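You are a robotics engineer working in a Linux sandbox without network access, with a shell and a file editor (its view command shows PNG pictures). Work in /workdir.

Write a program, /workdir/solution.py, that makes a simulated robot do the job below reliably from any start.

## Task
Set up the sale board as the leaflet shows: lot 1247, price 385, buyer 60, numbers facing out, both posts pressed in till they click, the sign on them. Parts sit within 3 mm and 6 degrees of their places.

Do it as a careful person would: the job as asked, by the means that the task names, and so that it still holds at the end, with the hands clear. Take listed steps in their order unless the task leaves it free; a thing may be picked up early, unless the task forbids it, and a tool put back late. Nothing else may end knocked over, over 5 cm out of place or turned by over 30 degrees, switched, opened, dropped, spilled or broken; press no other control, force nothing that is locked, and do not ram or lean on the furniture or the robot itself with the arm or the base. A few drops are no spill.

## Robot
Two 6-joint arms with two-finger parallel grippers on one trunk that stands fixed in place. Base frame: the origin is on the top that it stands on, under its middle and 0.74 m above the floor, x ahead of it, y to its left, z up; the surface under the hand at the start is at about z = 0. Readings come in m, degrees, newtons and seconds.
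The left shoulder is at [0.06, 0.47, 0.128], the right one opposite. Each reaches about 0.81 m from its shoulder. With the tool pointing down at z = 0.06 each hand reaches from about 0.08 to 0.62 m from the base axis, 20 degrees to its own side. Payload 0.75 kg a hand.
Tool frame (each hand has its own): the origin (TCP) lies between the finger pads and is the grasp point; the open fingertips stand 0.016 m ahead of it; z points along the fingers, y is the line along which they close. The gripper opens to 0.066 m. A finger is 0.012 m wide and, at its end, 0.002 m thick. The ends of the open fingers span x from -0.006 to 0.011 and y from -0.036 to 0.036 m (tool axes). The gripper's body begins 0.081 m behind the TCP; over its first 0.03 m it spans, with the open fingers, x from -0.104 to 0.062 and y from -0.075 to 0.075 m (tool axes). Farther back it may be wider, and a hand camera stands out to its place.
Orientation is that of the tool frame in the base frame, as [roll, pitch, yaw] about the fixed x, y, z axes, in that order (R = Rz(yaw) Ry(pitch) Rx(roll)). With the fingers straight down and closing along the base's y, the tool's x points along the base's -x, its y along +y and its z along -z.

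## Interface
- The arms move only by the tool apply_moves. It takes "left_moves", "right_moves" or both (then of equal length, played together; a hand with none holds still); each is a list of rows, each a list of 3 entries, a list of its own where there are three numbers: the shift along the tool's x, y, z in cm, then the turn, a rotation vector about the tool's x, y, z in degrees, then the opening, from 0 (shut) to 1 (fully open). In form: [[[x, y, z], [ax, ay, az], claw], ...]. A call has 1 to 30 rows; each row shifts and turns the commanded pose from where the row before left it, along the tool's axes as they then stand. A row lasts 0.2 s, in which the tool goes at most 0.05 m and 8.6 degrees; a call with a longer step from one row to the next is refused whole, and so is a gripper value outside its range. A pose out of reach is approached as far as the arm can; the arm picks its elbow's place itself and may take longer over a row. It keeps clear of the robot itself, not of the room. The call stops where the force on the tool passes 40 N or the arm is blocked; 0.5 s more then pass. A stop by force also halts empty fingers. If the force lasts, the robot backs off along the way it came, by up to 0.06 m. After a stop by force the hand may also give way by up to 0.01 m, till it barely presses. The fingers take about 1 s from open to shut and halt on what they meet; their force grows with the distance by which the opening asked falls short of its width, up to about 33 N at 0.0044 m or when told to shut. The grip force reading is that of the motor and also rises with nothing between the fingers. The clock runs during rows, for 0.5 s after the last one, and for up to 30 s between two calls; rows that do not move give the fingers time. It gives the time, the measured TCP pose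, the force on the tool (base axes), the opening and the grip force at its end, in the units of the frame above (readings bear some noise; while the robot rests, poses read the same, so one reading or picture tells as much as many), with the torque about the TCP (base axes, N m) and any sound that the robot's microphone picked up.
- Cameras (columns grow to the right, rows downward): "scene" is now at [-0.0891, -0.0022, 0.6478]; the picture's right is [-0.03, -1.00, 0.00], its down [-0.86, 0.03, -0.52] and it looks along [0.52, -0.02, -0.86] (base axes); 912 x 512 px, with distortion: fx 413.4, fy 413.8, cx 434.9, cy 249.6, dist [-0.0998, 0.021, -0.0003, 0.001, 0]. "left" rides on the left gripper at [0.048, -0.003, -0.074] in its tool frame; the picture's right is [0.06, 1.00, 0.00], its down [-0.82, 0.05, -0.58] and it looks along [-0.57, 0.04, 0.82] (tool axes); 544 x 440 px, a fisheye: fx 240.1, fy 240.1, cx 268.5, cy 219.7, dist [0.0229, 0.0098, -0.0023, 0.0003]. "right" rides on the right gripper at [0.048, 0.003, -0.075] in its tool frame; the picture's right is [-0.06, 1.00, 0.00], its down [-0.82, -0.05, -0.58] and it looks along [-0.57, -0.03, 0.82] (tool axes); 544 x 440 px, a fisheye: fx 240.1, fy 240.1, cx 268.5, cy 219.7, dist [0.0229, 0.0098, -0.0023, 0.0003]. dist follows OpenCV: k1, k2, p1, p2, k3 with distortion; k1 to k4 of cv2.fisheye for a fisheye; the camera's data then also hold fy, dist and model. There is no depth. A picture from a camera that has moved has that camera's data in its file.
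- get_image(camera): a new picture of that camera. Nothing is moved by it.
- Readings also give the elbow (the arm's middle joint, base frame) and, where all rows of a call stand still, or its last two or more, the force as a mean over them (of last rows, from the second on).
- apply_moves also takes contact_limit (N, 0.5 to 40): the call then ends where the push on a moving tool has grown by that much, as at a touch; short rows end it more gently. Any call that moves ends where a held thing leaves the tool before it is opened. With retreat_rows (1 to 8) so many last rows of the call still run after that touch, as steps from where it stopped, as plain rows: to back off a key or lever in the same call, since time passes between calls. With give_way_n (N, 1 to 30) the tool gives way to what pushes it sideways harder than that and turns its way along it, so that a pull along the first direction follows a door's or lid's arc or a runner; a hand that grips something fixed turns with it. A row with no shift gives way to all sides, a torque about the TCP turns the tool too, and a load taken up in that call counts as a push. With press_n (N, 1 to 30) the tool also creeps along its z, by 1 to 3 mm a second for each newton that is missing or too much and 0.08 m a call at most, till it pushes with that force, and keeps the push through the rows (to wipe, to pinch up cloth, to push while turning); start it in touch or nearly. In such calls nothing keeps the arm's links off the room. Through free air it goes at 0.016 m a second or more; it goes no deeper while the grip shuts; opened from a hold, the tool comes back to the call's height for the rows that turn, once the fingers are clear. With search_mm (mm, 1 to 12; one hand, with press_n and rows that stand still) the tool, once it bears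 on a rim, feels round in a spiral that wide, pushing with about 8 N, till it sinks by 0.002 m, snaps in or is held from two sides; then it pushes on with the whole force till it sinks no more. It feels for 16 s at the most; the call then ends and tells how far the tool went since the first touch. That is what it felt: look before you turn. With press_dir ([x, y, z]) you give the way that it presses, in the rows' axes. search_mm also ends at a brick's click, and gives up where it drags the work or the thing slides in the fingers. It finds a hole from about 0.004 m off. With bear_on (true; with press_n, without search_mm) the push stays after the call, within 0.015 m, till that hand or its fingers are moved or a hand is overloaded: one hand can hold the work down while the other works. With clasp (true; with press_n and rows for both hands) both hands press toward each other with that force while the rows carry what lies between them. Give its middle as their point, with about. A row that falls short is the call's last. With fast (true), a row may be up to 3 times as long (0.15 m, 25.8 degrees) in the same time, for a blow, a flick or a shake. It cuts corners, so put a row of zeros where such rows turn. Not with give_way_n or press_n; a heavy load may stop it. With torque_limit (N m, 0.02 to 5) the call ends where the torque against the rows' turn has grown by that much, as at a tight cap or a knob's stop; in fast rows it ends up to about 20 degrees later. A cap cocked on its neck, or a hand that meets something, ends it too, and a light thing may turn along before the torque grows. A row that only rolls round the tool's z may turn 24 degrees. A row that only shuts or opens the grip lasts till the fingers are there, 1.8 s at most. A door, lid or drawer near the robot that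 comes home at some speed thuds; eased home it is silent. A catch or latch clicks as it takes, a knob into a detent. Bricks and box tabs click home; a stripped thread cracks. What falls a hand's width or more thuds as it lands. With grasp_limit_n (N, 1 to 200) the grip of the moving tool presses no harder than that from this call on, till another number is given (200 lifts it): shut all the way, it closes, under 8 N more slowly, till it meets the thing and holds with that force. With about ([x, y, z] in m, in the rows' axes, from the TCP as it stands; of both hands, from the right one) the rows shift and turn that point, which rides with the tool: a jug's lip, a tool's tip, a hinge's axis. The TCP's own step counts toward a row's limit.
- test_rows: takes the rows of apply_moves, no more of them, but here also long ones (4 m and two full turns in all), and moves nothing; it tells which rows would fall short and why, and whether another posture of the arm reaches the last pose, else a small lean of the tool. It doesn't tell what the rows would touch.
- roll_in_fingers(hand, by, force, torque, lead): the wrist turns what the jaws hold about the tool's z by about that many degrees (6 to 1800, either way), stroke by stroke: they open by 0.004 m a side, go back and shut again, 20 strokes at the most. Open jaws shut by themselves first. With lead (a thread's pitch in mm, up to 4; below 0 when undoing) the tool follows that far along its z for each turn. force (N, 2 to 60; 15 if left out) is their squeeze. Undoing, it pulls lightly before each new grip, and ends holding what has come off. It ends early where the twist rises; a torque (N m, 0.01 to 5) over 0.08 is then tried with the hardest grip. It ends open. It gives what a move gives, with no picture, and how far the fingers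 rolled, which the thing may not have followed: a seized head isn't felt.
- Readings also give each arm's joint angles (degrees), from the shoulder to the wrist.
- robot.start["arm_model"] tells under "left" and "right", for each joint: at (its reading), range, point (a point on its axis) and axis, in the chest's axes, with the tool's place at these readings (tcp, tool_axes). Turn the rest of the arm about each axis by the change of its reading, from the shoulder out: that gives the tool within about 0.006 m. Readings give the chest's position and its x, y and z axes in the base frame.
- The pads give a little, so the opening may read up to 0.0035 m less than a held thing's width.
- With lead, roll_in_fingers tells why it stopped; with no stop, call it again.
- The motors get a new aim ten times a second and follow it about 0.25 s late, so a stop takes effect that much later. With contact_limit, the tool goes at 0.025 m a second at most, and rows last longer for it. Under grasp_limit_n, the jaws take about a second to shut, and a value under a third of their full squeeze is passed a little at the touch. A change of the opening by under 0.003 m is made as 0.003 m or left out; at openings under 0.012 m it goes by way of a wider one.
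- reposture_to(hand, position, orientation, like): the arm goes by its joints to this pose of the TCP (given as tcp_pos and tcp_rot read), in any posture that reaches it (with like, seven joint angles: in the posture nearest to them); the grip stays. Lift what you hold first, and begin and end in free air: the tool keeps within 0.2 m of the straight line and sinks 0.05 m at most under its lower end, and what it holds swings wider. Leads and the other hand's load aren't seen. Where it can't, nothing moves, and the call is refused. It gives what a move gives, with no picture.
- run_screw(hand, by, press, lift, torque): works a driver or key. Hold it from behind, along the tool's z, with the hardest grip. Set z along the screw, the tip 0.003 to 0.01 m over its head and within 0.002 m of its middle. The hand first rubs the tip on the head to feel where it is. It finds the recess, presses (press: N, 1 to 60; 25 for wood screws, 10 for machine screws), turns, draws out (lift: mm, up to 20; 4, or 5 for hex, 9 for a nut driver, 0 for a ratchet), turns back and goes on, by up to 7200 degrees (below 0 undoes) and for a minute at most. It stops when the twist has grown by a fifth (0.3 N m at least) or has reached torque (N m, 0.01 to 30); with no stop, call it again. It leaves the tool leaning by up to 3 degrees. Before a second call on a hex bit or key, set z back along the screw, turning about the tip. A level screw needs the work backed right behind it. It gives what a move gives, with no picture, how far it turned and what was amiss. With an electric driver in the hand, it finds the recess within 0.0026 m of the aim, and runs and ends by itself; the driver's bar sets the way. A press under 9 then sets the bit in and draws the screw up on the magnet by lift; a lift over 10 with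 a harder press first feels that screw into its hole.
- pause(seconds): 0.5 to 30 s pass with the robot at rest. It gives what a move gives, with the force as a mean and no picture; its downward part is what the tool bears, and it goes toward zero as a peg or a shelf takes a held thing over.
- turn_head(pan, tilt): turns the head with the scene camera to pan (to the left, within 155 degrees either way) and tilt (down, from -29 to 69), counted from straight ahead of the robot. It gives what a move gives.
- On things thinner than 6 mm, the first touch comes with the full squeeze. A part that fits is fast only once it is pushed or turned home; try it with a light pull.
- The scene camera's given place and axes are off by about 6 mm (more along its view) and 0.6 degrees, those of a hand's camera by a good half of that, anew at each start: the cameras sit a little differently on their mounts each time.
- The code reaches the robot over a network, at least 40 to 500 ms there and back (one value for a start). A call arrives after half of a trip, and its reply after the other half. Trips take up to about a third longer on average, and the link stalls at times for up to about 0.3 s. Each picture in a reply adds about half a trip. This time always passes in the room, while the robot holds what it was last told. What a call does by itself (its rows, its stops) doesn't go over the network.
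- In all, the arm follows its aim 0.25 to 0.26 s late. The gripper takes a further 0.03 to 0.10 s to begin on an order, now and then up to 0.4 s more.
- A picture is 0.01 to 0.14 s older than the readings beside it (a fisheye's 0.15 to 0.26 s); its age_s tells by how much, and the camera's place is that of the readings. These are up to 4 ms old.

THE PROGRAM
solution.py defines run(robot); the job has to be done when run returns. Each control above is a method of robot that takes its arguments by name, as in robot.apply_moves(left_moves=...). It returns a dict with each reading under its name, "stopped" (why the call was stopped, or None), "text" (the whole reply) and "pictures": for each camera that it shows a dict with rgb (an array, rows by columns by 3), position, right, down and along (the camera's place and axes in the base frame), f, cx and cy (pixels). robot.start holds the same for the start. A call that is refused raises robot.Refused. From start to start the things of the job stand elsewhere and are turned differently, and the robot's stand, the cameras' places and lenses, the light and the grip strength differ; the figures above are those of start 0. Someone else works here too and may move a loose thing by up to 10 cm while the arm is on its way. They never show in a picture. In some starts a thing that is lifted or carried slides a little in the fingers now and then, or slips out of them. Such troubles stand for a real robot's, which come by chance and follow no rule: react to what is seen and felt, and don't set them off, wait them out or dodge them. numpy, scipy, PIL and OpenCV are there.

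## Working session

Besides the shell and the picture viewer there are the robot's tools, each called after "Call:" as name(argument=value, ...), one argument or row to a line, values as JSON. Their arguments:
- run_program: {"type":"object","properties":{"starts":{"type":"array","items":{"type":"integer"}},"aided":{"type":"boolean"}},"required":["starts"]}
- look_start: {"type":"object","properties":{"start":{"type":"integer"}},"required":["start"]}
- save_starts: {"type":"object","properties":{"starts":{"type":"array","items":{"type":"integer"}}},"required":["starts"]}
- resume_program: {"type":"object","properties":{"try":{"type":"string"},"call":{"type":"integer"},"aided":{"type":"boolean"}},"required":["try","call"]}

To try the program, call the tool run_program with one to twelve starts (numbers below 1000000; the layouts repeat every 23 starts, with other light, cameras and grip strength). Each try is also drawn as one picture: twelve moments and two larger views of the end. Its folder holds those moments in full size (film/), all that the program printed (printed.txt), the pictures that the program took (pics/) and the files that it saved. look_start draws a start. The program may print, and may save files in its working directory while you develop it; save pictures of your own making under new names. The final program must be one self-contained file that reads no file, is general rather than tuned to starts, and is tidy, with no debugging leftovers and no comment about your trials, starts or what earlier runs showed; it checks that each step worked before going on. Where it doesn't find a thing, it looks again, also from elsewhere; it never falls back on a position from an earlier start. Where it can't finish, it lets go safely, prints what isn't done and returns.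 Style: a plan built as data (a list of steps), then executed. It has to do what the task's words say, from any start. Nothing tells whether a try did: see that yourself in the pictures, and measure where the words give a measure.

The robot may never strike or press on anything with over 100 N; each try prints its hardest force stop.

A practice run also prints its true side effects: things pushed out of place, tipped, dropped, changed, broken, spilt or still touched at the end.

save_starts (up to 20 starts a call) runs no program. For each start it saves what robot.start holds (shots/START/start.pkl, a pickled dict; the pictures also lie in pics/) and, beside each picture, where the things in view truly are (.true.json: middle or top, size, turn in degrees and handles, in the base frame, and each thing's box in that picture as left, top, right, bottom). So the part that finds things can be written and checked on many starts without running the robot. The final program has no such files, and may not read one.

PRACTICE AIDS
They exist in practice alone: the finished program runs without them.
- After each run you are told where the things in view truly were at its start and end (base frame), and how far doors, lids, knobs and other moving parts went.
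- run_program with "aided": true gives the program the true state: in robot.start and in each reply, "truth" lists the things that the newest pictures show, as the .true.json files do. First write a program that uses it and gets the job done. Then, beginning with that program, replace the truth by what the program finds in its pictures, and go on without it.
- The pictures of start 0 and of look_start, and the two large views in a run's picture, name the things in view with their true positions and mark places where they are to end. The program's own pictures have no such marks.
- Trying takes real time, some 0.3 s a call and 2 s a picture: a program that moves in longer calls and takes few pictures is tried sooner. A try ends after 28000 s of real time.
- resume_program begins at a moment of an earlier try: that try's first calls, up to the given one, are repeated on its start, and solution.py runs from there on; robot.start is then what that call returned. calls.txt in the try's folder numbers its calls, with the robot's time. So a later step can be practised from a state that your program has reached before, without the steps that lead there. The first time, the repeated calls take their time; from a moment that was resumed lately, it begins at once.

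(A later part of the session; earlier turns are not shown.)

Call:
run_program(
  starts=[1012,1013,1014,1015,1016,1017,1018,1019,1020,1021,1022,1023],
  aided=false,
)

```text
start 1012: the program ran to its end; ended at 716 s after 380 calls; force stops 0; side effects: none; picture: runs/038_start1012/film.png
truly, at the start (base frame, m): stepped board middle [0.318, -0.094, 0.066], turned -90.0 degrees; figure three block middle [0.132, -0.076, 0.028], turned 142.0 degrees; figure one block middle [0.024, 0.105, 0.028], turned -144.0 degrees; figure zero block middle [0.242, 0.221, 0.028], turned 148.0 degrees; figure seven block middle [0.555, 0.131, 0.028], turned -82.0 degrees; figure five block middle [0.134, 0.121, 0.028], turned 92.0 degrees; figure four block middle [0.503, -0.132, 0.028], turned 8.0 degrees; figure six block middle [0.222, -0.466, 0.028], turned 2.0 degrees; figure eight block middle [0.173, -0.315, 0.028], turned 134.0 degrees; figure two block middle [0.355, -0.308, 0.028], turned 17.0 degrees; red sign middle [0.365, 0.381, 0.025], turned 151.0 degrees; brass post middle [0.443, -0.434, 0.052], turned -106.0 degrees; brass post middle [0.427, -0.487, 0.052], turned -106.0 degrees; figure nine block middle [0.305, 0.223, 0.028], turned -87.0 degrees; post holder middle [0.435, -0.46, 0.012], turned -106.0 degrees; leaflet middle [0.605, -0.39, 0.133], turned -86.0 degrees
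truly, at the end (base frame, m): stepped board middle [0.318, -0.094, 0.066], turned -90.0 degrees; figure three block middle [0.294, -0.118, 0.074], turned -90.0 degrees; figure one block middle [0.349, -0.07, 0.112], turned -90.0 degrees; figure zero block middle [0.239, -0.216, 0.036], turned -90.0 degrees; figure seven block middle [0.352, -0.214, 0.112], turned -90.0 degrees; figure five block middle [0.295, -0.215, 0.074], turned -90.0 degrees; figure four block middle [0.35, -0.167, 0.112], turned -89.0 degrees; figure six block middle [0.239, -0.167, 0.036], turned -90.0 degrees; figure eight block middle [0.295, -0.167, 0.074], turned -89.0 degrees; figure two block middle [0.35, -0.118, 0.112], turned -89.0 degrees; red sign middle [0.401, -0.092, 0.173], turned -90.0 degrees; brass post middle [0.401, 0.027, 0.121], turned 120.0 degrees; brass post middle [0.403, -0.213, 0.121], turned -73.0 degrees; dome nut middle [0.135, 0.585, 0.011], turned -56.0 degrees; middle cheek middle [0.265, 0.659, 0.014], turned -90.0 degrees; post holder middle [0.435, -0.46, 0.012], turned -107.0 degrees
At the 1 of the lot: the white block does not show where it should.
The sale board is set up.

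start 1013: the program ran to its end; ended at 739 s after 368 calls; force stops 0; side effects: none; picture: runs/038_start1013/film.png
truly, at the start (base frame, m): stepped board middle [0.321, -0.013, 0.066], turned -90.0 degrees; figure three block middle [0.253, 0.274, 0.028], turned -29.0 degrees; figure one block middle [0.152, 0.142, 0.028], turned -42.0 degrees; figure zero block middle [0.277, 0.356, 0.028], turned 20.0 degrees; figure seven block middle [0.1, 0.001, 0.028], turned -78.0 degrees; figure five block middle [0.12, 0.28, 0.028], turned -157.0 degrees; figure four block middle [0.144, -0.303, 0.028], turned -159.0 degrees; figure six block middle [0.261, -0.457, 0.028], turned 152.0 degrees; figure eight block middle [0.154, -0.055, 0.028], turned -24.0 degrees; figure two block middle [0.284, -0.255, 0.028], turned 22.0 degrees; red sign middle [0.549, 0.183, 0.025], turned 105.0 degrees; brass post middle [0.394, -0.236, 0.052], turned -108.0 degrees; brass post middle [0.376, -0.289, 0.052], turned -108.0 degrees; leaflet middle [0.579, -0.371, 0.133], turned -102.0 degrees; post holder middle [0.385, -0.262, 0.012], turned -108.0 degrees; figure nine block middle [0.305, 0.273, 0.028], turned -87.0 degrees
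truly, at the end (base frame, m): stepped board middle [0.321, -0.013, 0.066], turned -90.0 degrees; figure three block middle [0.297, -0.037, 0.074], turned -90.0 degrees; figure one block middle [0.353, 0.01, 0.112], turned -90.0 degrees; figure zero block middle [0.24, -0.133, 0.036], turned -90.0 degrees; figure seven block middle [0.352, -0.134, 0.112], turned -90.0 degrees; figure five block middle [0.296, -0.134, 0.074], turned -90.0 degrees; figure four block middle [0.353, -0.086, 0.112], turned -90.0 degrees; figure six block middle [0.24, -0.086, 0.036], turned -90.0 degrees; figure eight block middle [0.297, -0.086, 0.074], turned -90.0 degrees; figure two block middle [0.352, -0.038, 0.112], turned -90.0 degrees; red sign middle [0.406, -0.013, 0.173], turned 90.0 degrees; brass post middle [0.406, 0.107, 0.121], turned -180.0 degrees; brass post middle [0.405, -0.133, 0.121], turned -75.0 degrees; figure nine block middle [0.305, 0.273, 0.028], turned -87.0 degrees; dome nut middle [0.135, 0.635, 0.011], turned -56.0 degrees; middle cheek middle [0.265, 0.708, 0.014], turned -90.0 degrees
The sale board is set up.

start 1014: the program ran to its end; ended at 813 s after 392 calls; force stops 0; side effects: none; picture: runs/038_start1014/film.png
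truly, at the start (base frame, m): stepped board middle [0.351, 0.047, 0.066], turned -177.0 degrees; figure three block middle [0.206, 0.258, 0.028], turned -168.0 degrees; figure one block middle [0.147, 0.03, 0.028], turned 139.0 degrees; figure zero block middle [0.125, 0.144, 0.028], turned -9.0 degrees; figure seven block middle [0.354, 0.429, 0.028], turned 132.0 degrees; figure five block middle [0.034, 0.157, 0.028], turned 38.0 degrees; figure four block middle [0.155, -0.113, 0.028], turned 17.0 degrees; figure six block middle [0.09, -0.127, 0.028], turned 13.0 degrees; figure eight block middle [0.131, -0.051, 0.028], turned -48.0 degrees; figure two block middle [0.36, -0.186, 0.028], turned -55.0 degrees; red sign middle [0.45, 0.319, 0.025], turned 107.0 degrees; brass post middle [0.232, -0.237, 0.052], turned -52.0 degrees; brass post middle [0.267, -0.281, 0.052], turned -52.0 degrees; post holder middle [0.249, -0.259, 0.012], turned -52.0 degrees; leaflet middle [0.546, -0.296, 0.133], turned -89.0 degrees; figure nine block middle [0.255, 0.323, 0.028], turned -87.0 degrees
truly, at the end (base frame, m): stepped board middle [0.245, 0.103, 0.066], turned -161.0 degrees; figure three block middle [0.215, 0.118, 0.074], turned -161.0 degrees; figure one block middle [0.278, 0.081, 0.112], turned -161.0 degrees; figure zero block middle [0.104, 0.14, 0.036], turned -161.0 degrees; figure seven block middle [0.142, 0.033, 0.112], turned -161.0 degrees; figure five block middle [0.123, 0.086, 0.074], turned -161.0 degrees; figure four block middle [0.188, 0.049, 0.112], turned -161.0 degrees; figure six block middle [0.15, 0.156, 0.036], turned -161.0 degrees; figure eight block middle [0.169, 0.103, 0.074], turned -161.0 degrees; figure two block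 middle [0.233, 0.064, 0.112], turned -161.0 degrees; red sign middle [0.272, 0.024, 0.173], turned -161.0 degrees; brass post middle [0.159, -0.015, 0.121], turned 18.0 degrees; brass post middle [0.386, 0.062, 0.121], turned -72.0 degrees; figure nine block middle [0.255, 0.323, 0.028], turned -87.0 degrees; post holder middle [0.249, -0.259, 0.012], turned -52.0 degrees; middle cheek middle [0.215, 0.758, 0.014], turned -90.0 degrees
The sale board is set up.

start 1015: the program ran to its end; ended at 871 s after 448 calls; force stops 0; side effects: none; picture: runs/038_start1015/film.png
truly, at the start (base frame, m): stepped board middle [0.39, -0.041, 0.066], turned 93.0 degrees; figure three block middle [0.228, 0.394, 0.028], turned 130.0 degrees; figure one block middle [0.139, 0.083, 0.028], turned 103.0 degrees; figure zero block middle [0.487, 0.327, 0.028], turned -52.0 degrees; figure seven block middle [0.189, 0.038, 0.028], turned 142.0 degrees; figure five block middle [0.487, 0.273, 0.028], turned -16.0 degrees; figure four block middle [0.099, 0.057, 0.028], turned -84.0 degrees; figure six block middle [0.419, -0.418, 0.028], turned -170.0 degrees; figure eight block middle [0.128, -0.202, 0.028], turned -67.0 degrees; figure two block middle [0.196, -0.226, 0.028], turned -45.0 degrees; red sign middle [0.398, 0.162, 0.025], turned -1.0 degrees; brass post middle [0.249, -0.334, 0.052], turned -55.0 degrees; brass post middle [0.281, -0.38, 0.052], turned -55.0 degrees; figure nine block middle [0.305, 0.273, 0.028], turned -87.0 degrees; post holder middle [0.265, -0.357, 0.012], turned -55.0 degrees; leaflet middle [0.623, -0.402, 0.133], turned -92.0 degrees
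truly, at the end (base frame, m): stepped board middle [0.39, -0.041, 0.066], turned 93.0 degrees; figure three block middle [0.412, -0.014, 0.074], turned 93.0 degrees; figure one block middle [0.358, -0.065, 0.112], turned 93.0 degrees; figure zero block middle [0.463, 0.084, 0.036], turned 93.0 degrees; figure seven block middle [0.352, 0.078, 0.112], turned 92.0 degrees; figure five block middle [0.407, 0.082, 0.074], turned 93.0 degrees; figure four block middle [0.354, 0.031, 0.112], turned 93.0 degrees; figure six block middle [0.466, 0.036, 0.036], turned 93.0 degrees; figure eight block middle [0.41, 0.034, 0.074], turned 93.0 degrees; figure two block middle [0.357, -0.018, 0.112], turned 93.0 degrees; red sign middle [0.305, -0.044, 0.173], turned 93.0 degrees; brass post middle [0.311, -0.165, 0.121], turned -142.0 degrees; brass post middle [0.3, 0.075, 0.121], turned -87.0 degrees; post holder middle [0.264, -0.358, 0.012], turned -55.0 degrees; figure nine block middle [0.305, 0.273, 0.028], turned -87.0 degrees; dome nut middle [0.135, 0.635, 0.011], turned -56.0 degrees
The sale board is set up.

start 1016: the program ran to its end; ended at 1054 s after 497 calls; force stops 0; side effects: none; picture: runs/038_start1016/film.png
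truly, at the start (base frame, m): stepped board middle [0.537, -0.017, 0.066], turned 0.0 degrees; figure three block middle [0.153, 0.048, 0.028], turned -105.0 degrees; figure one block middle [0.289, 0.166, 0.028], turned -73.0 degrees; figure zero block middle [0.273, 0.438, 0.028], turned 102.0 degrees; figure seven block middle [0.267, 0.008, 0.028], turned 81.0 degrees; figure five block middle [0.309, 0.079, 0.028], turned -9.0 degrees; figure four block middle [0.45, -0.22, 0.028], turned -96.0 degrees; figure six block middle [0.366, -0.438, 0.028], turned 174.0 degrees; figure eight block middle [0.273, -0.165, 0.028], turned -2.0 degrees; figure two block middle [0.23, -0.228, 0.028], turned 102.0 degrees; red sign middle [0.545, 0.266, 0.025], turned -103.0 degrees; brass post middle [0.364, -0.227, 0.052], turned -88.0 degrees; brass post middle [0.365, -0.283, 0.052], turned -88.0 degrees; post holder middle [0.365, -0.255, 0.012], turned -88.0 degrees; figure nine block middle [0.305, 0.273, 0.028], turned -87.0 degrees; leaflet middle [0.612, -0.387, 0.133], turned -90.0 degrees
truly, at the end (base frame, m): stepped board middle [0.279, 0.012, 0.066], turned -12.0 degrees; figure three block middle [0.298, -0.016, 0.074], turned -12.0 degrees; figure one block middle [0.263, 0.048, 0.112], turned -12.0 degrees; figure zero block middle [0.38, -0.091, 0.036], turned -12.0 degrees; figure seven block middle [0.403, 0.019, 0.112], turned -12.0 degrees; figure five block middle [0.392, -0.037, 0.074], turned -12.0 degrees; figure four block middle [0.356, 0.028, 0.112], turned -12.0 degrees; figure six block middle [0.334, -0.081, 0.036], turned -12.0 degrees; figure eight block middle [0.345, -0.027, 0.074], turned -12.0 degrees; figure two block middle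 [0.309, 0.038, 0.112], turned -12.0 degrees; red sign middle [0.295, 0.095, 0.173], turned 168.0 degrees; brass post middle [0.179, 0.119, 0.121], turned -72.0 degrees; brass post middle [0.414, 0.07, 0.121], turned -146.0 degrees; figure nine block middle [0.305, 0.273, 0.028], turned -87.0 degrees; dome nut middle [0.135, 0.635, 0.011], turned -56.0 degrees; middle cheek middle [0.265, 0.709, 0.014], turned -90.0 degrees
The sale board is set up.

start 1017: the program ran to its end; ended at 797 s after 440 calls; force stops 0; side effects: none; picture: runs/038_start1017/film.png
truly, at the start (base frame, m): stepped board middle [0.442, 0.035, 0.066], turned -168.0 degrees; figure three block middle [0.092, 0.04, 0.028], turned 59.0 degrees; figure one block middle [0.171, 0.061, 0.028], turned -102.0 degrees; figure zero block middle [0.165, 0.229, 0.028], turned -152.0 degrees; figure seven block middle [0.227, 0.488, 0.028], turned 167.0 degrees; figure five block middle [0.195, 0.392, 0.028], turned 152.0 degrees; figure four block middle [0.297, -0.183, 0.028], turned 88.0 degrees; figure six block middle [0.198, 0.12, 0.028], turned -30.0 degrees; figure eight block middle [0.145, -0.017, 0.028], turned -107.0 degrees; figure two block middle [0.233, -0.085, 0.028], turned 88.0 degrees; red sign middle [0.44, 0.306, 0.025], turned 58.0 degrees; brass post middle [0.198, -0.287, 0.052], turned -128.0 degrees; brass post middle [0.164, -0.332, 0.052], turned -128.0 degrees; leaflet middle [0.542, -0.332, 0.133], turned -87.0 degrees; post holder middle [0.181, -0.31, 0.012], turned -128.0 degrees; figure nine block middle [0.255, 0.323, 0.028], turned -87.0 degrees
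truly, at the end (base frame, m): stepped board middle [0.442, 0.034, 0.066], turned -168.0 degrees; figure three block middle [0.412, 0.053, 0.074], turned -167.0 degrees; figure one block middle [0.471, 0.007, 0.112], turned -167.0 degrees; figure zero block middle [0.307, 0.087, 0.036], turned -168.0 degrees; figure seven block middle [0.331, -0.023, 0.112], turned -168.0 degrees; figure five block middle [0.319, 0.032, 0.074], turned -167.0 degrees; figure four block middle [0.378, -0.013, 0.112], turned -168.0 degrees; figure six block middle [0.353, 0.097, 0.036], turned -167.0 degrees; figure eight block middle [0.365, 0.042, 0.074], turned -167.0 degrees; figure two block middle [0.424, -0.003, 0.112], turned -168.0 degrees; red sign middle [0.461, -0.048, 0.173], turned -168.0 degrees; brass post middle [0.577, -0.022, 0.121], turned 86.0 degrees; brass post middle [0.343, -0.074, 0.121], turned -92.0 degrees; figure nine block middle [0.255, 0.323, 0.028], turned -87.0 degrees; post holder middle [0.181, -0.31, 0.012], turned -128.0 degrees; leaflet middle [0.542, -0.332, 0.133], turned -87.0 degrees
The sale board is set up.

start 1018: the program ran to its end; ended at 926 s after 434 calls; force stops 0; side effects: none; picture: runs/038_start1018/film.png
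truly, at the start (base frame, m): stepped board middle [0.281, -0.037, 0.066], turned 31.0 degrees; figure three block middle [0.3, 0.207, 0.028], turned 179.0 degrees; figure one block middle [0.127, 0.204, 0.028], turned 38.0 degrees; figure zero block middle [0.215, 0.239, 0.028], turned 103.0 degrees; figure seven block middle [0.545, 0.13, 0.028], turned 41.0 degrees; figure five block middle [0.161, 0.36, 0.028], turned -53.0 degrees; figure four block middle [0.203, -0.253, 0.028], turned 1.0 degrees; figure six block middle [0.335, -0.26, 0.028], turned -42.0 degrees; figure eight block middle [0.274, -0.274, 0.028], turned -109.0 degrees; figure two block middle [0.413, -0.247, 0.028], turned -104.0 degrees; red sign middle [0.373, 0.284, 0.025], turned 100.0 degrees; brass post middle [0.317, -0.348, 0.052], turned -94.0 degrees; brass post middle [0.314, -0.404, 0.052], turned -94.0 degrees; post holder middle [0.316, -0.376, 0.012], turned -94.0 degrees; leaflet middle [0.594, -0.376, 0.133], turned -85.0 degrees; figure nine block middle [0.305, 0.273, 0.028], turned -87.0 degrees
truly, at the end (base frame, m): stepped board middle [0.281, -0.036, 0.066], turned 31.0 degrees; figure three block middle [0.315, -0.043, 0.074], turned 31.0 degrees; figure one block middle [0.245, -0.02, 0.112], turned 31.0 degrees; figure zero block middle [0.426, -0.043, 0.036], turned 31.0 degrees; figure seven block middle [0.367, 0.054, 0.112], turned 31.0 degrees; figure five block middle [0.397, 0.005, 0.074], turned 31.0 degrees; figure four block middle [0.327, 0.029, 0.112], turned 31.0 degrees; figure six block middle [0.384, -0.067, 0.036], turned 31.0 degrees; figure eight block middle [0.355, -0.02, 0.074], turned 31.0 degrees; figure two block middle [0.286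, 0.004, 0.112], turned 32.0 degrees; red sign middle [0.237, 0.036, 0.173], turned -149.0 degrees; brass post middle [0.135, -0.027, 0.121], turned 150.0 degrees; brass post middle [0.34, 0.098, 0.121], turned -163.0 degrees; post holder middle [0.316, -0.376, 0.012], turned -94.0 degrees; figure nine block middle [0.305, 0.273, 0.028], turned -87.0 degrees; dome nut middle [0.135, 0.635, 0.011], turned -56.0 degrees
At the 0 of the buyer: the blue block does not show where it should.
The sale board is set up.

start 1019: the program ran to its end; ended at 669 s after 382 calls; force stops 0; side effects: none; picture: runs/038_start1019/film.png
truly, at the start (base frame, m): stepped board middle [0.296, -0.058, 0.066], turned -90.0 degrees; figure three block middle [0.371, 0.335, 0.028], turned -42.0 degrees; figure one block middle [0.141, 0.26, 0.028], turned 124.0 degrees; figure zero block middle [0.272, 0.18, 0.028], turned -73.0 degrees; figure seven block middle [0.484, -0.08, 0.028], turned 142.0 degrees; figure five block middle [0.254, 0.381, 0.028], turned 144.0 degrees; figure four block middle [0.156, -0.097, 0.028], turned 74.0 degrees; figure six block middle [0.167, -0.302, 0.028], turned 19.0 degrees; figure eight block middle [0.278, -0.255, 0.028], turned 60.0 degrees; figure two block middle [0.31, -0.484, 0.028], turned -115.0 degrees; red sign middle [0.523, 0.233, 0.025], turned -66.0 degrees; brass post middle [0.377, -0.383, 0.052], turned -88.0 degrees; brass post middle [0.379, -0.439, 0.052], turned -88.0 degrees; post holder middle [0.378, -0.411, 0.012], turned -88.0 degrees; figure nine block middle [0.305, 0.273, 0.028], turned -87.0 degrees; leaflet middle [0.577, -0.384, 0.133], turned -91.0 degrees
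truly, at the end (base frame, m): stepped board middle [0.296, -0.058, 0.066], turned -90.0 degrees; figure three block middle [0.272, -0.084, 0.074], turned -89.0 degrees; figure one block middle [0.328, -0.035, 0.112], turned -90.0 degrees; figure zero block middle [0.216, -0.181, 0.036], turned -90.0 degrees; figure seven block middle [0.329, -0.179, 0.112], turned -90.0 degrees; figure five block middle [0.272, -0.18, 0.074], turned -90.0 degrees; figure four block middle [0.329, -0.131, 0.112], turned -90.0 degrees; figure six block middle [0.216, -0.133, 0.036], turned -90.0 degrees; figure eight block middle [0.272, -0.132, 0.074], turned -90.0 degrees; figure two block middle [0.328, -0.083, 0.112], turned -90.0 degrees; red sign middle [0.379, -0.057, 0.173], turned -90.0 degrees; brass post middle [0.379, 0.062, 0.121], turned 88.0 degrees; brass post middle [0.381, -0.178, 0.121], turned -135.0 degrees; post holder middle [0.377, -0.411, 0.012], turned -89.0 degrees; figure nine block middle [0.305, 0.273, 0.028], turned -87.0 degrees; dome nut middle [0.135, 0.635, 0.011], turned -56.0 degrees
The sale board is set up.

start 1020: the program ran to its end; ended at 776 s after 448 calls; force stops 0; side effects: none; picture: runs/038_start1020/film.png
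truly, at the start (base frame, m): stepped board middle [0.263, 0.064, 0.066], turned -90.0 degrees; figure three block middle [0.122, -0.017, 0.028], turned 130.0 degrees; figure one block middle [0.1, 0.191, 0.028], turned 37.0 degrees; figure zero block middle [0.327, 0.314, 0.028], turned -174.0 degrees; figure seven block middle [0.203, 0.351, 0.028], turned 179.0 degrees; figure five block middle [0.309, 0.259, 0.028], turned 53.0 degrees; figure four block middle [0.251, -0.147, 0.028], turned 113.0 degrees; figure six block middle [0.342, -0.135, 0.028], turned -143.0 degrees; figure eight block middle [0.129, -0.27, 0.028], turned 144.0 degrees; figure two block middle [0.197, -0.13, 0.028], turned 15.0 degrees; red sign middle [0.447, 0.404, 0.025], turned -4.0 degrees; brass post middle [0.206, -0.308, 0.052], turned -90.0 degrees; brass post middle [0.206, -0.364, 0.052], turned -90.0 degrees; post holder middle [0.206, -0.336, 0.012], turned -90.0 degrees; leaflet middle [0.556, -0.297, 0.133], turned -92.0 degrees; figure nine block middle [0.255, 0.323, 0.028], turned -87.0 degrees
truly, at the end (base frame, m): stepped board middle [0.263, 0.064, 0.066], turned -90.0 degrees; figure three block middle [0.238, 0.039, 0.074], turned -90.0 degrees; figure one block middle [0.294, 0.088, 0.112], turned -89.0 degrees; figure zero block middle [0.182, -0.056, 0.036], turned -90.0 degrees; figure seven block middle [0.294, -0.056, 0.112], turned -90.0 degrees; figure five block middle [0.238, -0.056, 0.074], turned -90.0 degrees; figure four block middle [0.295, -0.009, 0.112], turned -90.0 degrees; figure six block middle [0.182, -0.009, 0.036], turned -90.0 degrees; figure eight block middle [0.24, -0.009, 0.074], turned -90.0 degrees; figure two block middle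 [0.295, 0.04, 0.112], turned -90.0 degrees; red sign middle [0.346, 0.064, 0.173], turned -90.0 degrees; brass post middle [0.347, -0.056, 0.121], turned 30.0 degrees; brass post middle [0.347, 0.184, 0.121], turned 32.0 degrees; figure nine block middle [0.255, 0.323, 0.028], turned -87.0 degrees; post holder middle [0.206, -0.336, 0.012], turned -90.0 degrees; dome nut middle [0.085, 0.685, 0.011], turned -56.0 degrees
The sale board is set up.

start 1021: the program ran to its end; ended at 985 s after 551 calls; force stops 0; side effects: none; picture: runs/038_start1021/film.png
truly, at the start (base frame, m): stepped board middle [0.447, 0.007, 0.066], turned -2.0 degrees; figure three block middle [0.219, 0.081, 0.028], turned -72.0 degrees; figure one block middle [0.124, 0.133, 0.028], turned -3.0 degrees; figure zero block middle [0.139, 0.252, 0.028], turned -30.0 degrees; figure seven block middle [0.132, 0.047, 0.028], turned -170.0 degrees; figure five block middle [0.191, 0.333, 0.028], turned 90.0 degrees; figure four block middle [0.329, -0.148, 0.028], turned 138.0 degrees; figure six block middle [0.409, -0.374, 0.028], turned 159.0 degrees; figure eight block middle [0.012, -0.254, 0.028], turned -106.0 degrees; figure two block middle [0.1, -0.018, 0.028], turned -47.0 degrees; red sign middle [0.436, 0.282, 0.025], turned -117.0 degrees; brass post middle [0.369, -0.215, 0.052], turned -111.0 degrees; brass post middle [0.349, -0.268, 0.052], turned -111.0 degrees; post holder middle [0.359, -0.242, 0.012], turned -111.0 degrees; figure nine block middle [0.305, 0.273, 0.028], turned -87.0 degrees; leaflet middle [0.606, -0.35, 0.133], turned -91.0 degrees
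truly, at the end (base frame, m): stepped board middle [0.274, 0.06, 0.066], turned -10.0 degrees; figure three block middle [0.293, 0.032, 0.074], turned -10.0 degrees; figure one block middle [0.257, 0.095, 0.112], turned -10.0 degrees; figure zero block middle [0.378, -0.04, 0.036], turned -10.0 degrees; figure seven block middle [0.398, 0.07, 0.112], turned -10.0 degrees; figure five block middle [0.388, 0.016, 0.074], turned -10.0 degrees; figure four block middle [0.35, 0.079, 0.112], turned -10.0 degrees; figure six block middle [0.331, -0.031, 0.036], turned -10.0 degrees; figure eight block middle [0.341, 0.023, 0.074], turned -10.0 degrees; figure two block middle [0.303, 0.087, 0.112], turned -10.0 degrees; red sign middle [0.288, 0.143, 0.173], turned -10.0 degrees; brass post middle [0.17, 0.164, 0.121], turned 23.0 degrees; brass post middle [0.407, 0.122, 0.121], turned 79.0 degrees; figure nine block middle [0.305, 0.273, 0.028], turned -87.0 degrees; dome nut middle [0.135, 0.635, 0.011], turned -56.0 degrees; middle cheek middle [0.265, 0.708, 0.014], turned -90.0 degrees
The sale board is set up.

start 1022: the program ran to its end; ended at 788 s after 422 calls; force stops 0; side effects: none; picture: runs/038_start1022/film.png
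truly, at the start (base frame, m): stepped board middle [0.315, -0.014, 0.066], turned 35.0 degrees; figure three block middle [0.213, 0.288, 0.028], turned -56.0 degrees; figure one block middle [0.389, 0.463, 0.028], turned -51.0 degrees; figure zero block middle [0.397, 0.269, 0.028], turned -22.0 degrees; figure seven block middle [0.258, 0.503, 0.028], turned -108.0 degrees; figure five block middle [0.137, 0.208, 0.028], turned 112.0 degrees; figure four block middle [0.131, -0.226, 0.028], turned 105.0 degrees; figure six block middle [0.217, -0.308, 0.028], turned -75.0 degrees; figure eight block middle [0.243, -0.238, 0.028], turned -114.0 degrees; figure two block middle [0.39, -0.23, 0.028], turned -168.0 degrees; red sign middle [0.507, 0.312, 0.025], turned 67.0 degrees; brass post middle [0.4, -0.298, 0.052], turned -51.0 degrees; brass post middle [0.436, -0.341, 0.052], turned -51.0 degrees; post holder middle [0.418, -0.319, 0.012], turned -51.0 degrees; figure nine block middle [0.305, 0.323, 0.028], turned -87.0 degrees; leaflet middle [0.619, -0.347, 0.133], turned -90.0 degrees
truly, at the end (base frame, m): stepped board middle [0.315, -0.014, 0.066], turned 35.0 degrees; figure three block middle [0.349, -0.019, 0.074], turned 35.0 degrees; figure one block middle [0.277, -0.001, 0.112], turned 35.0 degrees; figure zero block middle [0.46, -0.011, 0.036], turned 35.0 degrees; figure seven block middle [0.395, 0.081, 0.112], turned 36.0 degrees; figure five block middle [0.428, 0.035, 0.074], turned 35.0 degrees; figure four block middle [0.356, 0.053, 0.112], turned 35.0 degrees; figure six block middle [0.421, -0.037, 0.036], turned 35.0 degrees; figure eight block middle [0.389, 0.008, 0.074], turned 35.0 degrees; figure two block middle [0.318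, 0.026, 0.112], turned 35.0 degrees; red sign middle [0.267, 0.055, 0.173], turned -145.0 degrees; brass post middle [0.169, -0.015, 0.121], turned -144.0 degrees; brass post middle [0.365, 0.123, 0.121], turned -99.0 degrees; figure nine block middle [0.305, 0.323, 0.028], turned -87.0 degrees; post holder middle [0.417, -0.32, 0.012], turned -51.0 degrees; dome nut middle [0.135, 0.685, 0.011], turned -56.0 degrees
The sale board is set up.

start 1023: the program ran to its end; ended at 752 s after 434 calls; force stops 0; side effects: none; picture: runs/038_start1023/film.png
truly, at the start (base frame, m): stepped board middle [0.318, -0.069, 0.066], turned 87.0 degrees; figure three block middle [0.155, -0.16, 0.028], turned -170.0 degrees; figure one block middle [0.525, 0.154, 0.028], turned 8.0 degrees; figure zero block middle [0.136, 0.202, 0.028], turned 100.0 degrees; figure seven block middle [0.129, -0.065, 0.028], turned -63.0 degrees; figure five block middle [0.151, 0.051, 0.028], turned -50.0 degrees; figure four block middle [0.389, -0.297, 0.028], turned 169.0 degrees; figure six block middle [0.287, -0.402, 0.028], turned -158.0 degrees; figure eight block middle [0.205, -0.416, 0.028], turned 98.0 degrees; figure two block middle [0.316, -0.3, 0.028], turned -106.0 degrees; red sign middle [0.31, 0.287, 0.025], turned -91.0 degrees; brass post middle [0.234, -0.273, 0.052], turned -77.0 degrees; brass post middle [0.247, -0.328, 0.052], turned -77.0 degrees; leaflet middle [0.546, -0.38, 0.133], turned -88.0 degrees; post holder middle [0.24, -0.3, 0.012], turned -77.0 degrees; outer cheek middle [0.312, 0.653, 0.015], turned -90.0 degrees
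truly, at the end (base frame, m): stepped board middle [0.318, -0.069, 0.066], turned 87.0 degrees; figure three block middle [0.344, -0.045, 0.074], turned 87.0 degrees; figure one block middle [0.285, -0.09, 0.112], turned 87.0 degrees; figure zero block middle [0.405, 0.048, 0.036], turned 87.0 degrees; figure seven block middle [0.292, 0.053, 0.112], turned 87.0 degrees; figure five block middle [0.348, 0.051, 0.074], turned 87.0 degrees; figure four block middle [0.291, 0.005, 0.112], turned 87.0 degrees; figure six block middle [0.402, -0.001, 0.036], turned 87.0 degrees; figure eight block middle [0.346, 0.002, 0.074], turned 87.0 degrees; figure two block middle [0.287, -0.043, 0.112], turned 87.0 degrees; red sign middle [0.233, -0.064, 0.173], turned -93.0 degrees; brass post middle [0.228, -0.185, 0.121], turned 72.0 degrees; brass post middle [0.241, 0.055, 0.121], turned -138.0 degrees; post holder middle [0.239, -0.301, 0.012], turned -77.0 degrees; middle cheek middle [0.215, 0.659, 0.014], turned -90.0 degrees; outer cheek middle [0.312, 0.653, 0.015], turned -90.0 degrees
At the 8 of the price: the yellow block does not find its seat.
The sale board is set up.
```

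```bash
cd /workdir && cat dev/meas.py; ls dev/m36.txt m36.txt 2>/dev/null; head -c 1500 dev/m36.txt 2>/dev/null; ls runs/038_start1012; cat runs/038_start10*/printed.txt | sort | uniq -c
```

```text
"""meas.py FILE: lines 'start | board | 3 | 1 | 0 | 7 | 5 | 4 | 6 | 8 | 2 | sign | post | post', each 'x y z yaw' in mm/deg"""
import sys,numpy as np
S={'1':(-23,32,112),'2':(25,32,112),'4':(73,32,112),'7':(121,32,112),'3':(25,-24,74),'8':(73,-24,74),'5':(121,-24,74),'6':(73,-80,36),'0':(121,-80,36),'s':(0,84,173)}
for l in open(sys.argv[1]):
    name,*r=l.split('|'); r=[np.array(x.split(),float) for x in r]; b=r[0]; best=None
    for dy in np.linspace(-.5,.5,11):   # the board's yaw is rounded to a degree
        a=np.radians(b[3]+dy); R=np.array([[np.cos(a),np.sin(a)],[-np.sin(a),np.cos(a)]]); e=[]; t=[]
        for k,p in zip('310754682spp',r[1:]):
            q=np.r_[R@(p[:2]-b[:2]),p[2]]; e.append(np.linalg.norm(q-(S[k] if k!='p' else (120*np.sign(q[0]),84,121))))
            m=180 if k=='s' else 360; t.append(0 if k=='p' else abs((p[3]-b[3]+m/2)%m-m/2))
        if best is None or np.mean(e)<best[0]: best=np.mean(e),max(e),max(t)
    print(name,'worst %.1f mm, %.0f deg'%best[1:],'posts z',[p[2] for p in r[-2:]])
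dev/m36.txt
1000|318 -69 66 87|343 -46 74 87|285 -90 112 87|404 47 36 87|292 54 112 87|348 50 74 86|291 5 112 87|402 -1 36 87|346 2 74 87|287 -43 112 87|234 -64 173 -93|228 -185 121|241 55 121
1001|356 -45 66 3|382 -68 74 3|331 -14 112 3|480 -120 36 3|475 -7 112 3|478 -64 74 3|427 -10 112 3|432 -122 36 3|430 -66 74 3|379 -13 112 3|351 39 173 3|472 44 121|232 32 121
1002|299 -84 66 -88|276 -110 74 -88|331 -61 112 -88|223 -207 36 -89|335 -205 112 -89|278 -206 74 -88|333 -156 112 -89|221 -159 36 -88|277 -158 74 -88|331 -109 112 -88|382 -82 173 -88|379 38 121|387 -202 121
1003|409 -26 66 157|395 7 74 158|418 -64 112 157|327 95 36 158|284 -8 112 158|306 43 74 157|329 -28 112 157|372 77 36 157|350 25 74 158|374 -46 112 158|376 -103 173 158|266 -57 121|487 -149 121
1004|376 -97 66 -83|355 -125 74 -83|405 -71 112 -83|310 -227 36 -83|421 -214 112 -83|366 -220 74 -84|416 -166 112 -83|305 -179 36 -84|360 -172 74 -83|410 -119 112 -83|459 -87 173 -83|445 32 121|473 -206 121
1005|241 -71 66 91|265 -46 74 90|209 -95 112 90|320 51 36 91|208 49 112 91|264 51 74 91|209 1 112 90|320 3 36 91|265 2 74 91|209 -46 112 91|157 -72 173 -90|159 -192 121|156 48 121
1006|294 30 66 -95|267 8 74 -95|327 50 112 -94|204 -83 36 -95|315 -92 112 -94|260 -88 74 -94|320 -45 112 -95|208 -37 36 -95|263 -41 74 -95|324 3 112 -95|377 25 173 -95|387 143 121|368 -96 121
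1007|339 -44 66 -101|312 -64 74 -101|376 -26 112 -101|238 -148 36 -101|349 -169 112 -101|294 -158 74 -101|357 -122 112 -101|247 -101 36 -101|302 -111 74 -101|366 -7calls.txt
film
film.png
pics
printed.txt
solution.py
      1 At the 0 of the buyer: the blue block does not show where it should.
      1 At the 1 of the lot: the white block does not show where it should.
      1 At the 8 of the price: the yellow block does not find its seat.
     12 The sale board is set up.
```

View /workdir/runs/038_start1016/film.png

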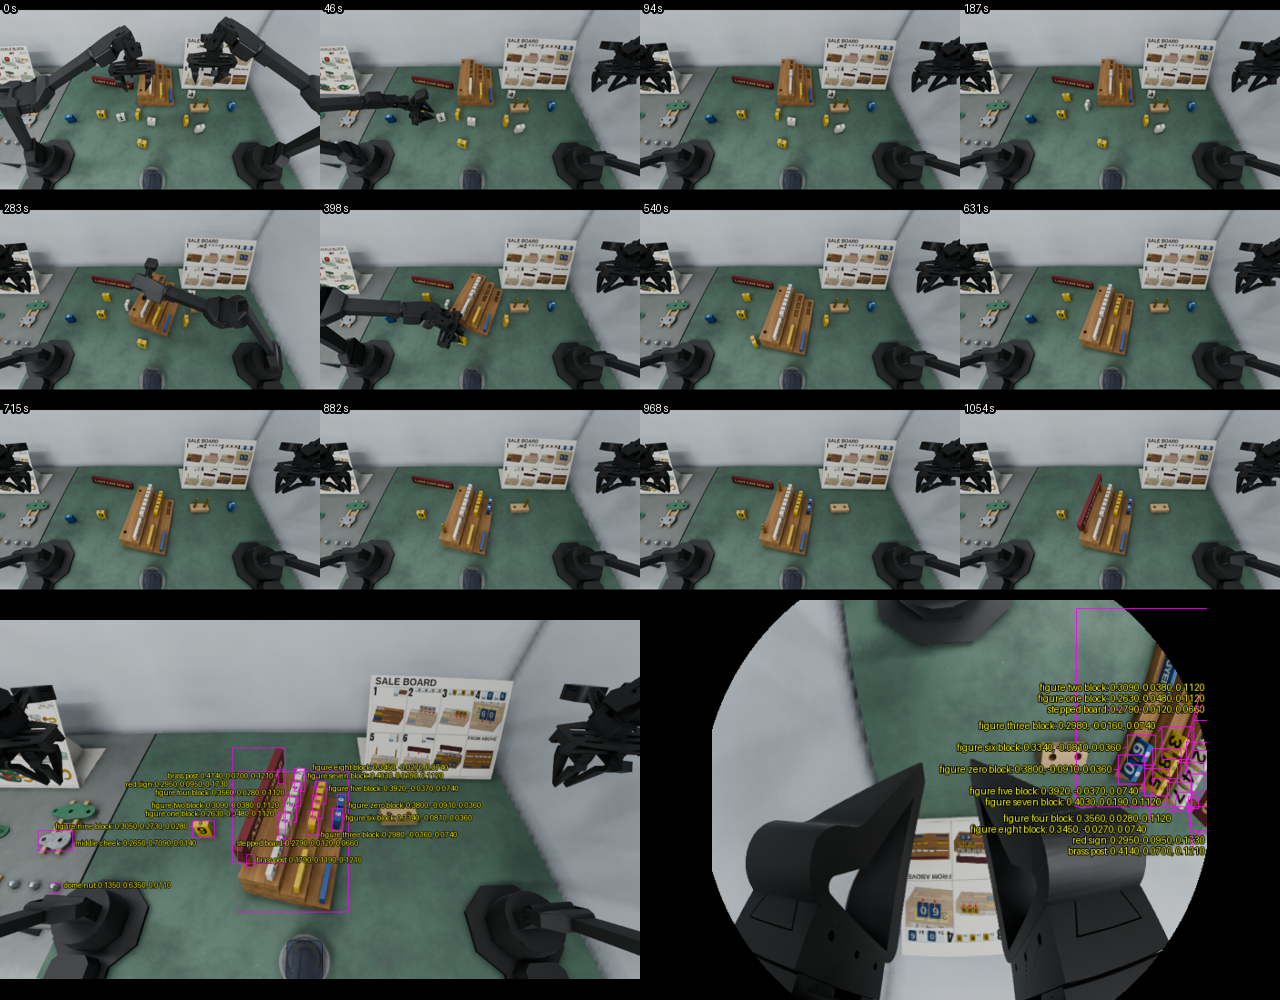

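```bash
cd /workdir && cat > dev/m38.txt <<'E'
1012|318 -94 66 -90|294 -118 74 -90|349 -70 112 -90|239 -216 36 -90|352 -214 112 -90|295 -215 74 -90|350 -167 112 -89|239 -167 36 -90|295 -167 74 -89|350 -118 112 -89|401 -92 173 -90|401 27 121|403 -213 121
1013|321 -13 66 -90|297 -37 74 -90|353 10 112 -90|240 -133 36 -90|352 -134 112 -90|296 -134 74 -90|353 -86 112 -90|240 -86 36 -90|297 -86 74 -90|352 -38 112 -90|406 -13 173 90|406 107 121|405 -133 121
1014|245 103 66 -161|215 118 74 -161|278 81 112 -161|104 140 36 -161|142 33 112 -161|123 86 74 -161|188 49 112 -161|150 156 36 -161|169 103 74 -161|233 64 112 -161|272 24 173 -161|159 -15 121|386 62 121
1015|390 -41 66 93|412 -14 74 93|358 -65 112 93|463 84 36 93|352 78 112 92|407 82 74 93|354 31 112 93|466 36 36 93|410 34 74 93|357 -18 112 93|305 -44 173 93|311 -165 121|300 75 121
1016|279 12 66 -12|298 -16 74 -12|263 48 112 -12|380 -91 36 -12|403 19 112 -12|392 -37 74 -12|356 28 112 -12|334 -81 36 -12|345 -27 74 -12|309 38 112 -12|295 95 173 168|179 119 121|414 70 121
1017|442 34 66 -168|412 53 74 -167|471 7 112 -167|307 87 36 -168|331 -23 112 -168|319 32 74 -167|378 -13 112 -168|353 97 36 -167|365 42 74 -167|424 -3 112 -168|461 -48 173 -168|577 -22 121|343 -74 121
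1018|281 -36 66 31|315 -43 74 31|245 -20 112 31|426 -43 36 31|367 54 112 31|397 5 74 31|327 29 112 31|384 -67 36 31|355 -20 74 31|286 4 112 32|237 36 173 -149|135 -27 121|340 98 121
1019|296 -58 66 -90|272 -84 74 -89|328 -35 112 -90|216 -181 36 -90|329 -179 112 -90|272 -180 74 -90|329 -131 112 -90|216 -133 36 -90|272 -132 74 -90|328 -83 112 -90|379 -57 173 -90|379 62 121|381 -178 121
1020|263 64 66 -90|238 39 74 -90|294 88 112 -89|182 -56 36 -90|294 -56 112 -90|238 -56 74 -90|295 -9 112 -90|182 -9 36 -90|240 -9 74 -90|295 40 112 -90|346 64 173 -90|347 -56 121|347 184 121
1021|274 60 66 -10|293 32 74 -10|257 95 112 -10|378 -40 36 -10|398 70 112 -10|388 16 74 -10|350 79 112 -10|331 -31 36 -10|341 23 74 -10|303 87 112 -10|288 143 173 -10|170 164 121|407 122 121
1022|315 -14 66 35|349 -19 74 35|277 -1 112 35|460 -11 36 35|395 81 112 36|428 35 74 35|356 53 112 35|421 -37 36 35|389 8 74 35|318 26 112 35|267 55 173 -145|169 -15 121|365 123 121
1023|318 -69 66 87|344 -45 74 87|285 -90 112 87|405 48 36 87|292 53 112 87|348 51 74 87|291 5 112 87|402 -1 36 87|346 2 74 87|287 -43 112 87|233 -64 173 -93|228 -185 121|241 55 121
E
python dev/meas.py dev/m38.txt; md5sum solution.py runs/038_start1012/solution.py; for s in 1012 1018 1023; do echo $s; grep -c . runs/038_start$s/calls.txt; done; head -5 runs/038_start1012/calls.txt; grep -l -i snap runs/038_start10*/calls.txt | wc -l
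```

```text
1012 worst 1.6 mm, 1 deg posts z [np.float64(121.0), np.float64(121.0)]
1013 worst 1.1 mm, 0 deg posts z [np.float64(121.0), np.float64(121.0)]
1014 worst 1.7 mm, 0 deg posts z [np.float64(121.0), np.float64(121.0)]
1015 worst 1.7 mm, 1 deg posts z [np.float64(121.0), np.float64(121.0)]
1016 worst 1.5 mm, 0 deg posts z [np.float64(121.0), np.float64(121.0)]
1017 worst 1.0 mm, 1 deg posts z [np.float64(121.0), np.float64(121.0)]
1018 worst 1.5 mm, 1 deg posts z [np.float64(121.0), np.float64(121.0)]
1019 worst 1.7 mm, 1 deg posts z [np.float64(121.0), np.float64(121.0)]
1020 worst 1.4 mm, 1 deg posts z [np.float64(121.0), np.float64(121.0)]
1021 worst 1.5 mm, 0 deg posts z [np.float64(121.0), np.float64(121.0)]
1022 worst 1.3 mm, 1 deg posts z [np.float64(121.0), np.float64(121.0)]
1023 worst 1.2 mm, 0 deg posts z [np.float64(121.0), np.float64(121.0)]
344c033278e48a5cb9db7e89c84e4f22  solution.py
344c033278e48a5cb9db7e89c84e4f22  runs/038_start1012/solution.py
1012
380
1018
434
1023
434
1 0.8 s reposture_to
2 5.7 s apply_moves
3 6.5 s reposture_to
4 10.2 s apply_moves
5 10.3 s get_image
0
```

View /workdir/runs/038_start1013/film.png

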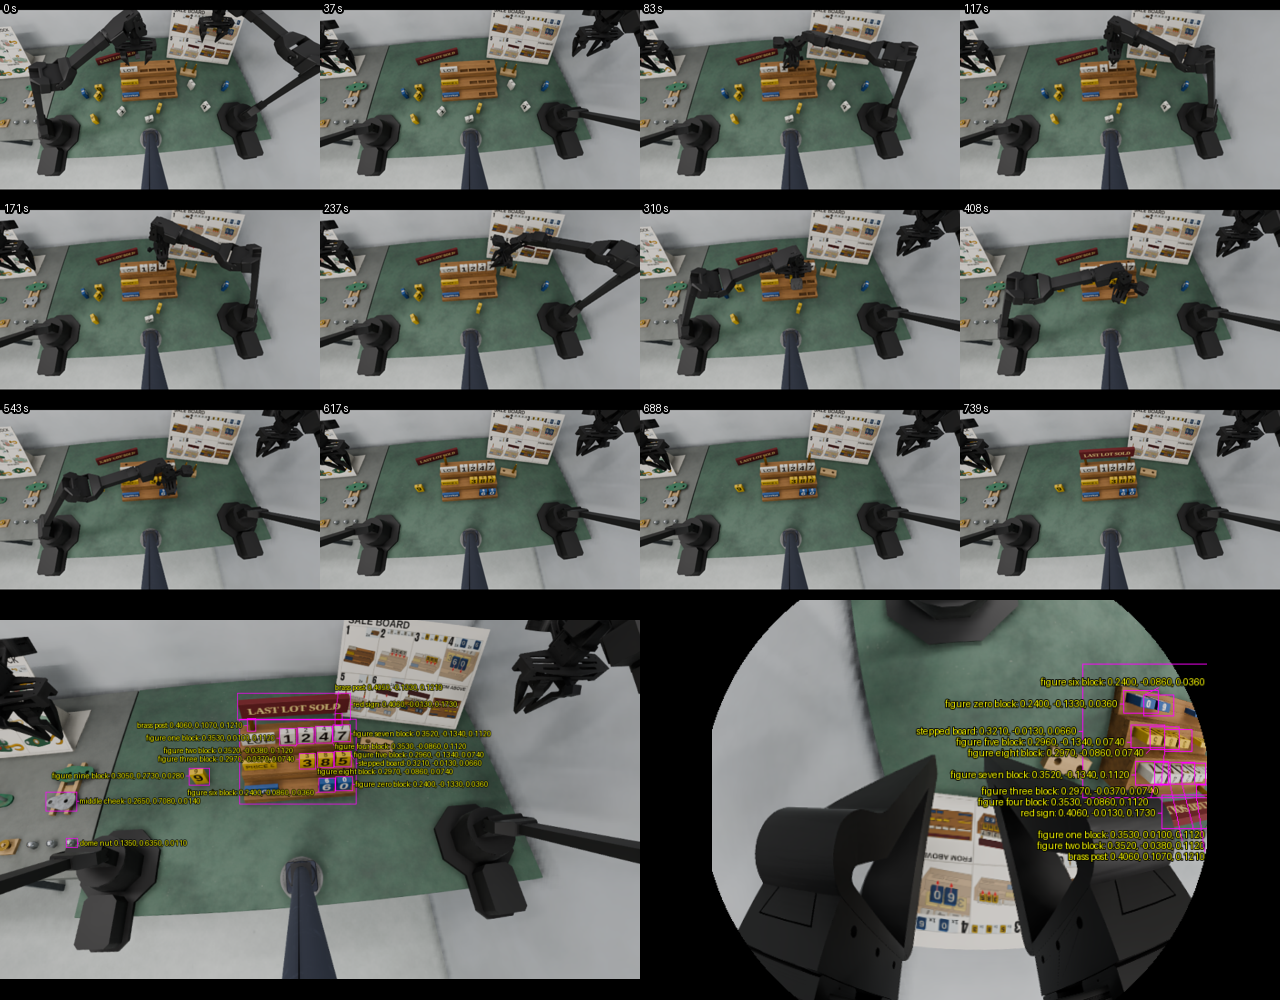

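```bash
cd /workdir && grep -n "does not show where it should\|does not find its seat" solution.py; for s in 1012 1018 1023; do echo == $s; ls runs/038_start$s/pics | grep -c png; ls runs/038_start$s/pics | grep png | tr '\n' ' ' | sed 's/\.png//g' | fold -w 220 | head -20; done; cat dev/tile.py
```

```text
1667:                raise Trouble(f'the {thing.name} does not show where it should')
1878:        raise Trouble(f'the {thing.name} does not find its seat')
== 1012
142
000_left 000_right 000_scene 006_scene 009_left 013_right 015_scene 018_left 023_left 025_left 027_left 030_left 032_left 037_scene 040_left 044_left 046_left 050_left 052_left 055_left 058_left 066_left 069_scene 071_ri
ght 074_right 077_right 080_right 082_right 084_right 091_right 094_scene 098_right 100_right 103_right 107_right 109_right 111_right 114_right 120_right 123_scene 125_left 127_left 131_left 134_left 137_left 139_left 14
3_left 146_scene 149_right 151_right 155_right 157_right 160_right 162_right 168_right 171_scene 173_right 175_right 178_right 181_right 184_right 186_right 193_right 195_scene 197_right 199_right 202_right 204_right 207
_right 210_right 216_right 219_scene 221_left 223_left 226_left 228_left 230_left 235_left 237_scene 239_right 241_right 244_right 246_right 249_right 253_right 259_right 261_scene 263_right 265_right 268_right 270_right
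 272_right 277_right 283_right 285_scene 288_left 290_left 293_left 295_left 298_left 302_left 304_scene 307_right 310_right 313_right 315_right 317_right 320_right 326_right 328_scene 330_right 332_right 335_right 337_r
ight 339_right 342_right 349_right 351_scene 354_left 356_left 358_left 368_scene 370_right 372_right 375_right 377_right 379_right 381_right 386_right 388_scene 390_right 392_right 399_scene 401_left 403_left 406_left 4
08_left 410_left 411_scene 413_left 418_left 420_scene == 1018
153
000_left 000_right 000_scene 006_scene 009_left 013_right 016_scene 019_left 022_left 026_left 029_left 031_left 037_left 044_left 047_scene 050_right 052_right 056_right 060_right 062_right 065_right 068_right 074_right
 078_right 084_right 088_scene 090_right 093_right 097_right 101_right 103_right 106_right 111_right 115_right 121_right 123_scene 125_left 129_left 131_left 134_left 138_left 140_left 142_left 145_left 149_left 156_left
 158_scene 160_left 163_left 167_left 169_left 171_left 173_left 179_left 182_scene 184_right 187_right 190_right 193_right 195_right 200_right 202_right 209_right 211_scene 213_left 215_left 218_left 222_left 224_left 2
28_left 232_scene 235_right 238_right 241_right 244_right 246_right 248_right 254_right 257_scene 259_right 261_right 264_right 266_right 268_right 270_right 276_right 279_scene 281_left 283_left 286_left 289_left 291_le
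ft 295_left 297_scene 300_right 303_right 305_right 311_scene 314_right 318_right 320_right 323_right 326_right 328_right 332_right 334_scene 336_right 339_right 342_right 345_right 347_right 349_right 351_right 357_righ
t 360_scene 362_right 366_right 369_right 371_right 373_right 378_right 383_right 386_right 391_right 394_scene 396_right 398_right 401_right 408_scene 410_right 413_right 416_right 418_right 420_right 425_right 428_righ
t 435_right 437_scene 439_left 441_left 443_left 450_scene 452_left 454_left 457_left 459_left 461_left 462_scene 465_left 468_left 469_scene 475_left 478_scene == 1023
159
000_left 000_right 000_scene 006_scene 010_left 015_right 018_scene 022_left 024_left 030_left 033_left 036_left 039_left 041_left 046_left 048_scene 051_left 054_left 058_left 060_left 063_left 069_left 071_left 078_lef
t 081_scene 083_right 086_right 089_right 092_right 094_right 098_right 104_right 106_scene 110_right 112_right 115_right 118_right 120_right 122_right 129_right 131_scene 133_right 135_right 139_right 141_right 143_righ
t 148_right 150_scene 152_right 154_right 158_right 161_right 164_right 168_right 171_right 177_right 179_scene 181_right 183_right 186_right 189_right 191_right 193_right 199_right 202_scene 204_right 206_right 209_righ
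t 213_right 215_right 219_right 221_scene 223_right 225_right 228_right 232_right 234_right 236_right 239_right 243_right 248_right 252_right 255_right 258_right 261_right 264_right 270_scene 272_right 274_right 278_righ
t 280_scene 282_right 284_right 287_right 289_right 291_right 293_right 299_right 302_right 307_right 309_scene 311_left 313_left 315_left 318_left 320_left 322_left 327_left 333_left 335_scene 337_right 339_right 342_ri
ght 344_right 346_right 348_right 355_right 357_scene 359_left 361_left 363_left 366_left 368_left 370_left 372_left 374_left 380_left 382_scene 384_right 386_right 389_right 390_right 393_right 395_right 403_right 405_s
cene 407_right 409_right 412_right 414_right 416_right 421_right 426_right 429_right 435_right 437_scene 439_left 441_left 448_scene 450_left 452_left 454_left 457_left 459_left 461_left 462_scene 465_left 471_left 473_s
cene import sys,cv2,numpy as np
def tile(ims,cols=3):
    h=max(i.shape[0] for i in ims); w=max(i.shape[1] for i in ims)
    ims=[cv2.copyMakeBorder(i,0,h-i.shape[0],0,w-i.shape[1],0) for i in ims]
    while len(ims)%cols: ims.append(ims[0]*0)
    return np.vstack([np.hstack(ims[k:k+cols]) for k in range(0,len(ims),cols)])
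if __name__=='__main__':
    ims=[]
    for f in sys.argv[2:]:
        i=cv2.imread(f); cv2.putText(i,f.split('/')[-1],(4,16),0,.55,(0,0,255),1); ims.append(i)
    cv2.imwrite('/workdir/dev/v.png',tile(ims,int(sys.argv[1])))
```

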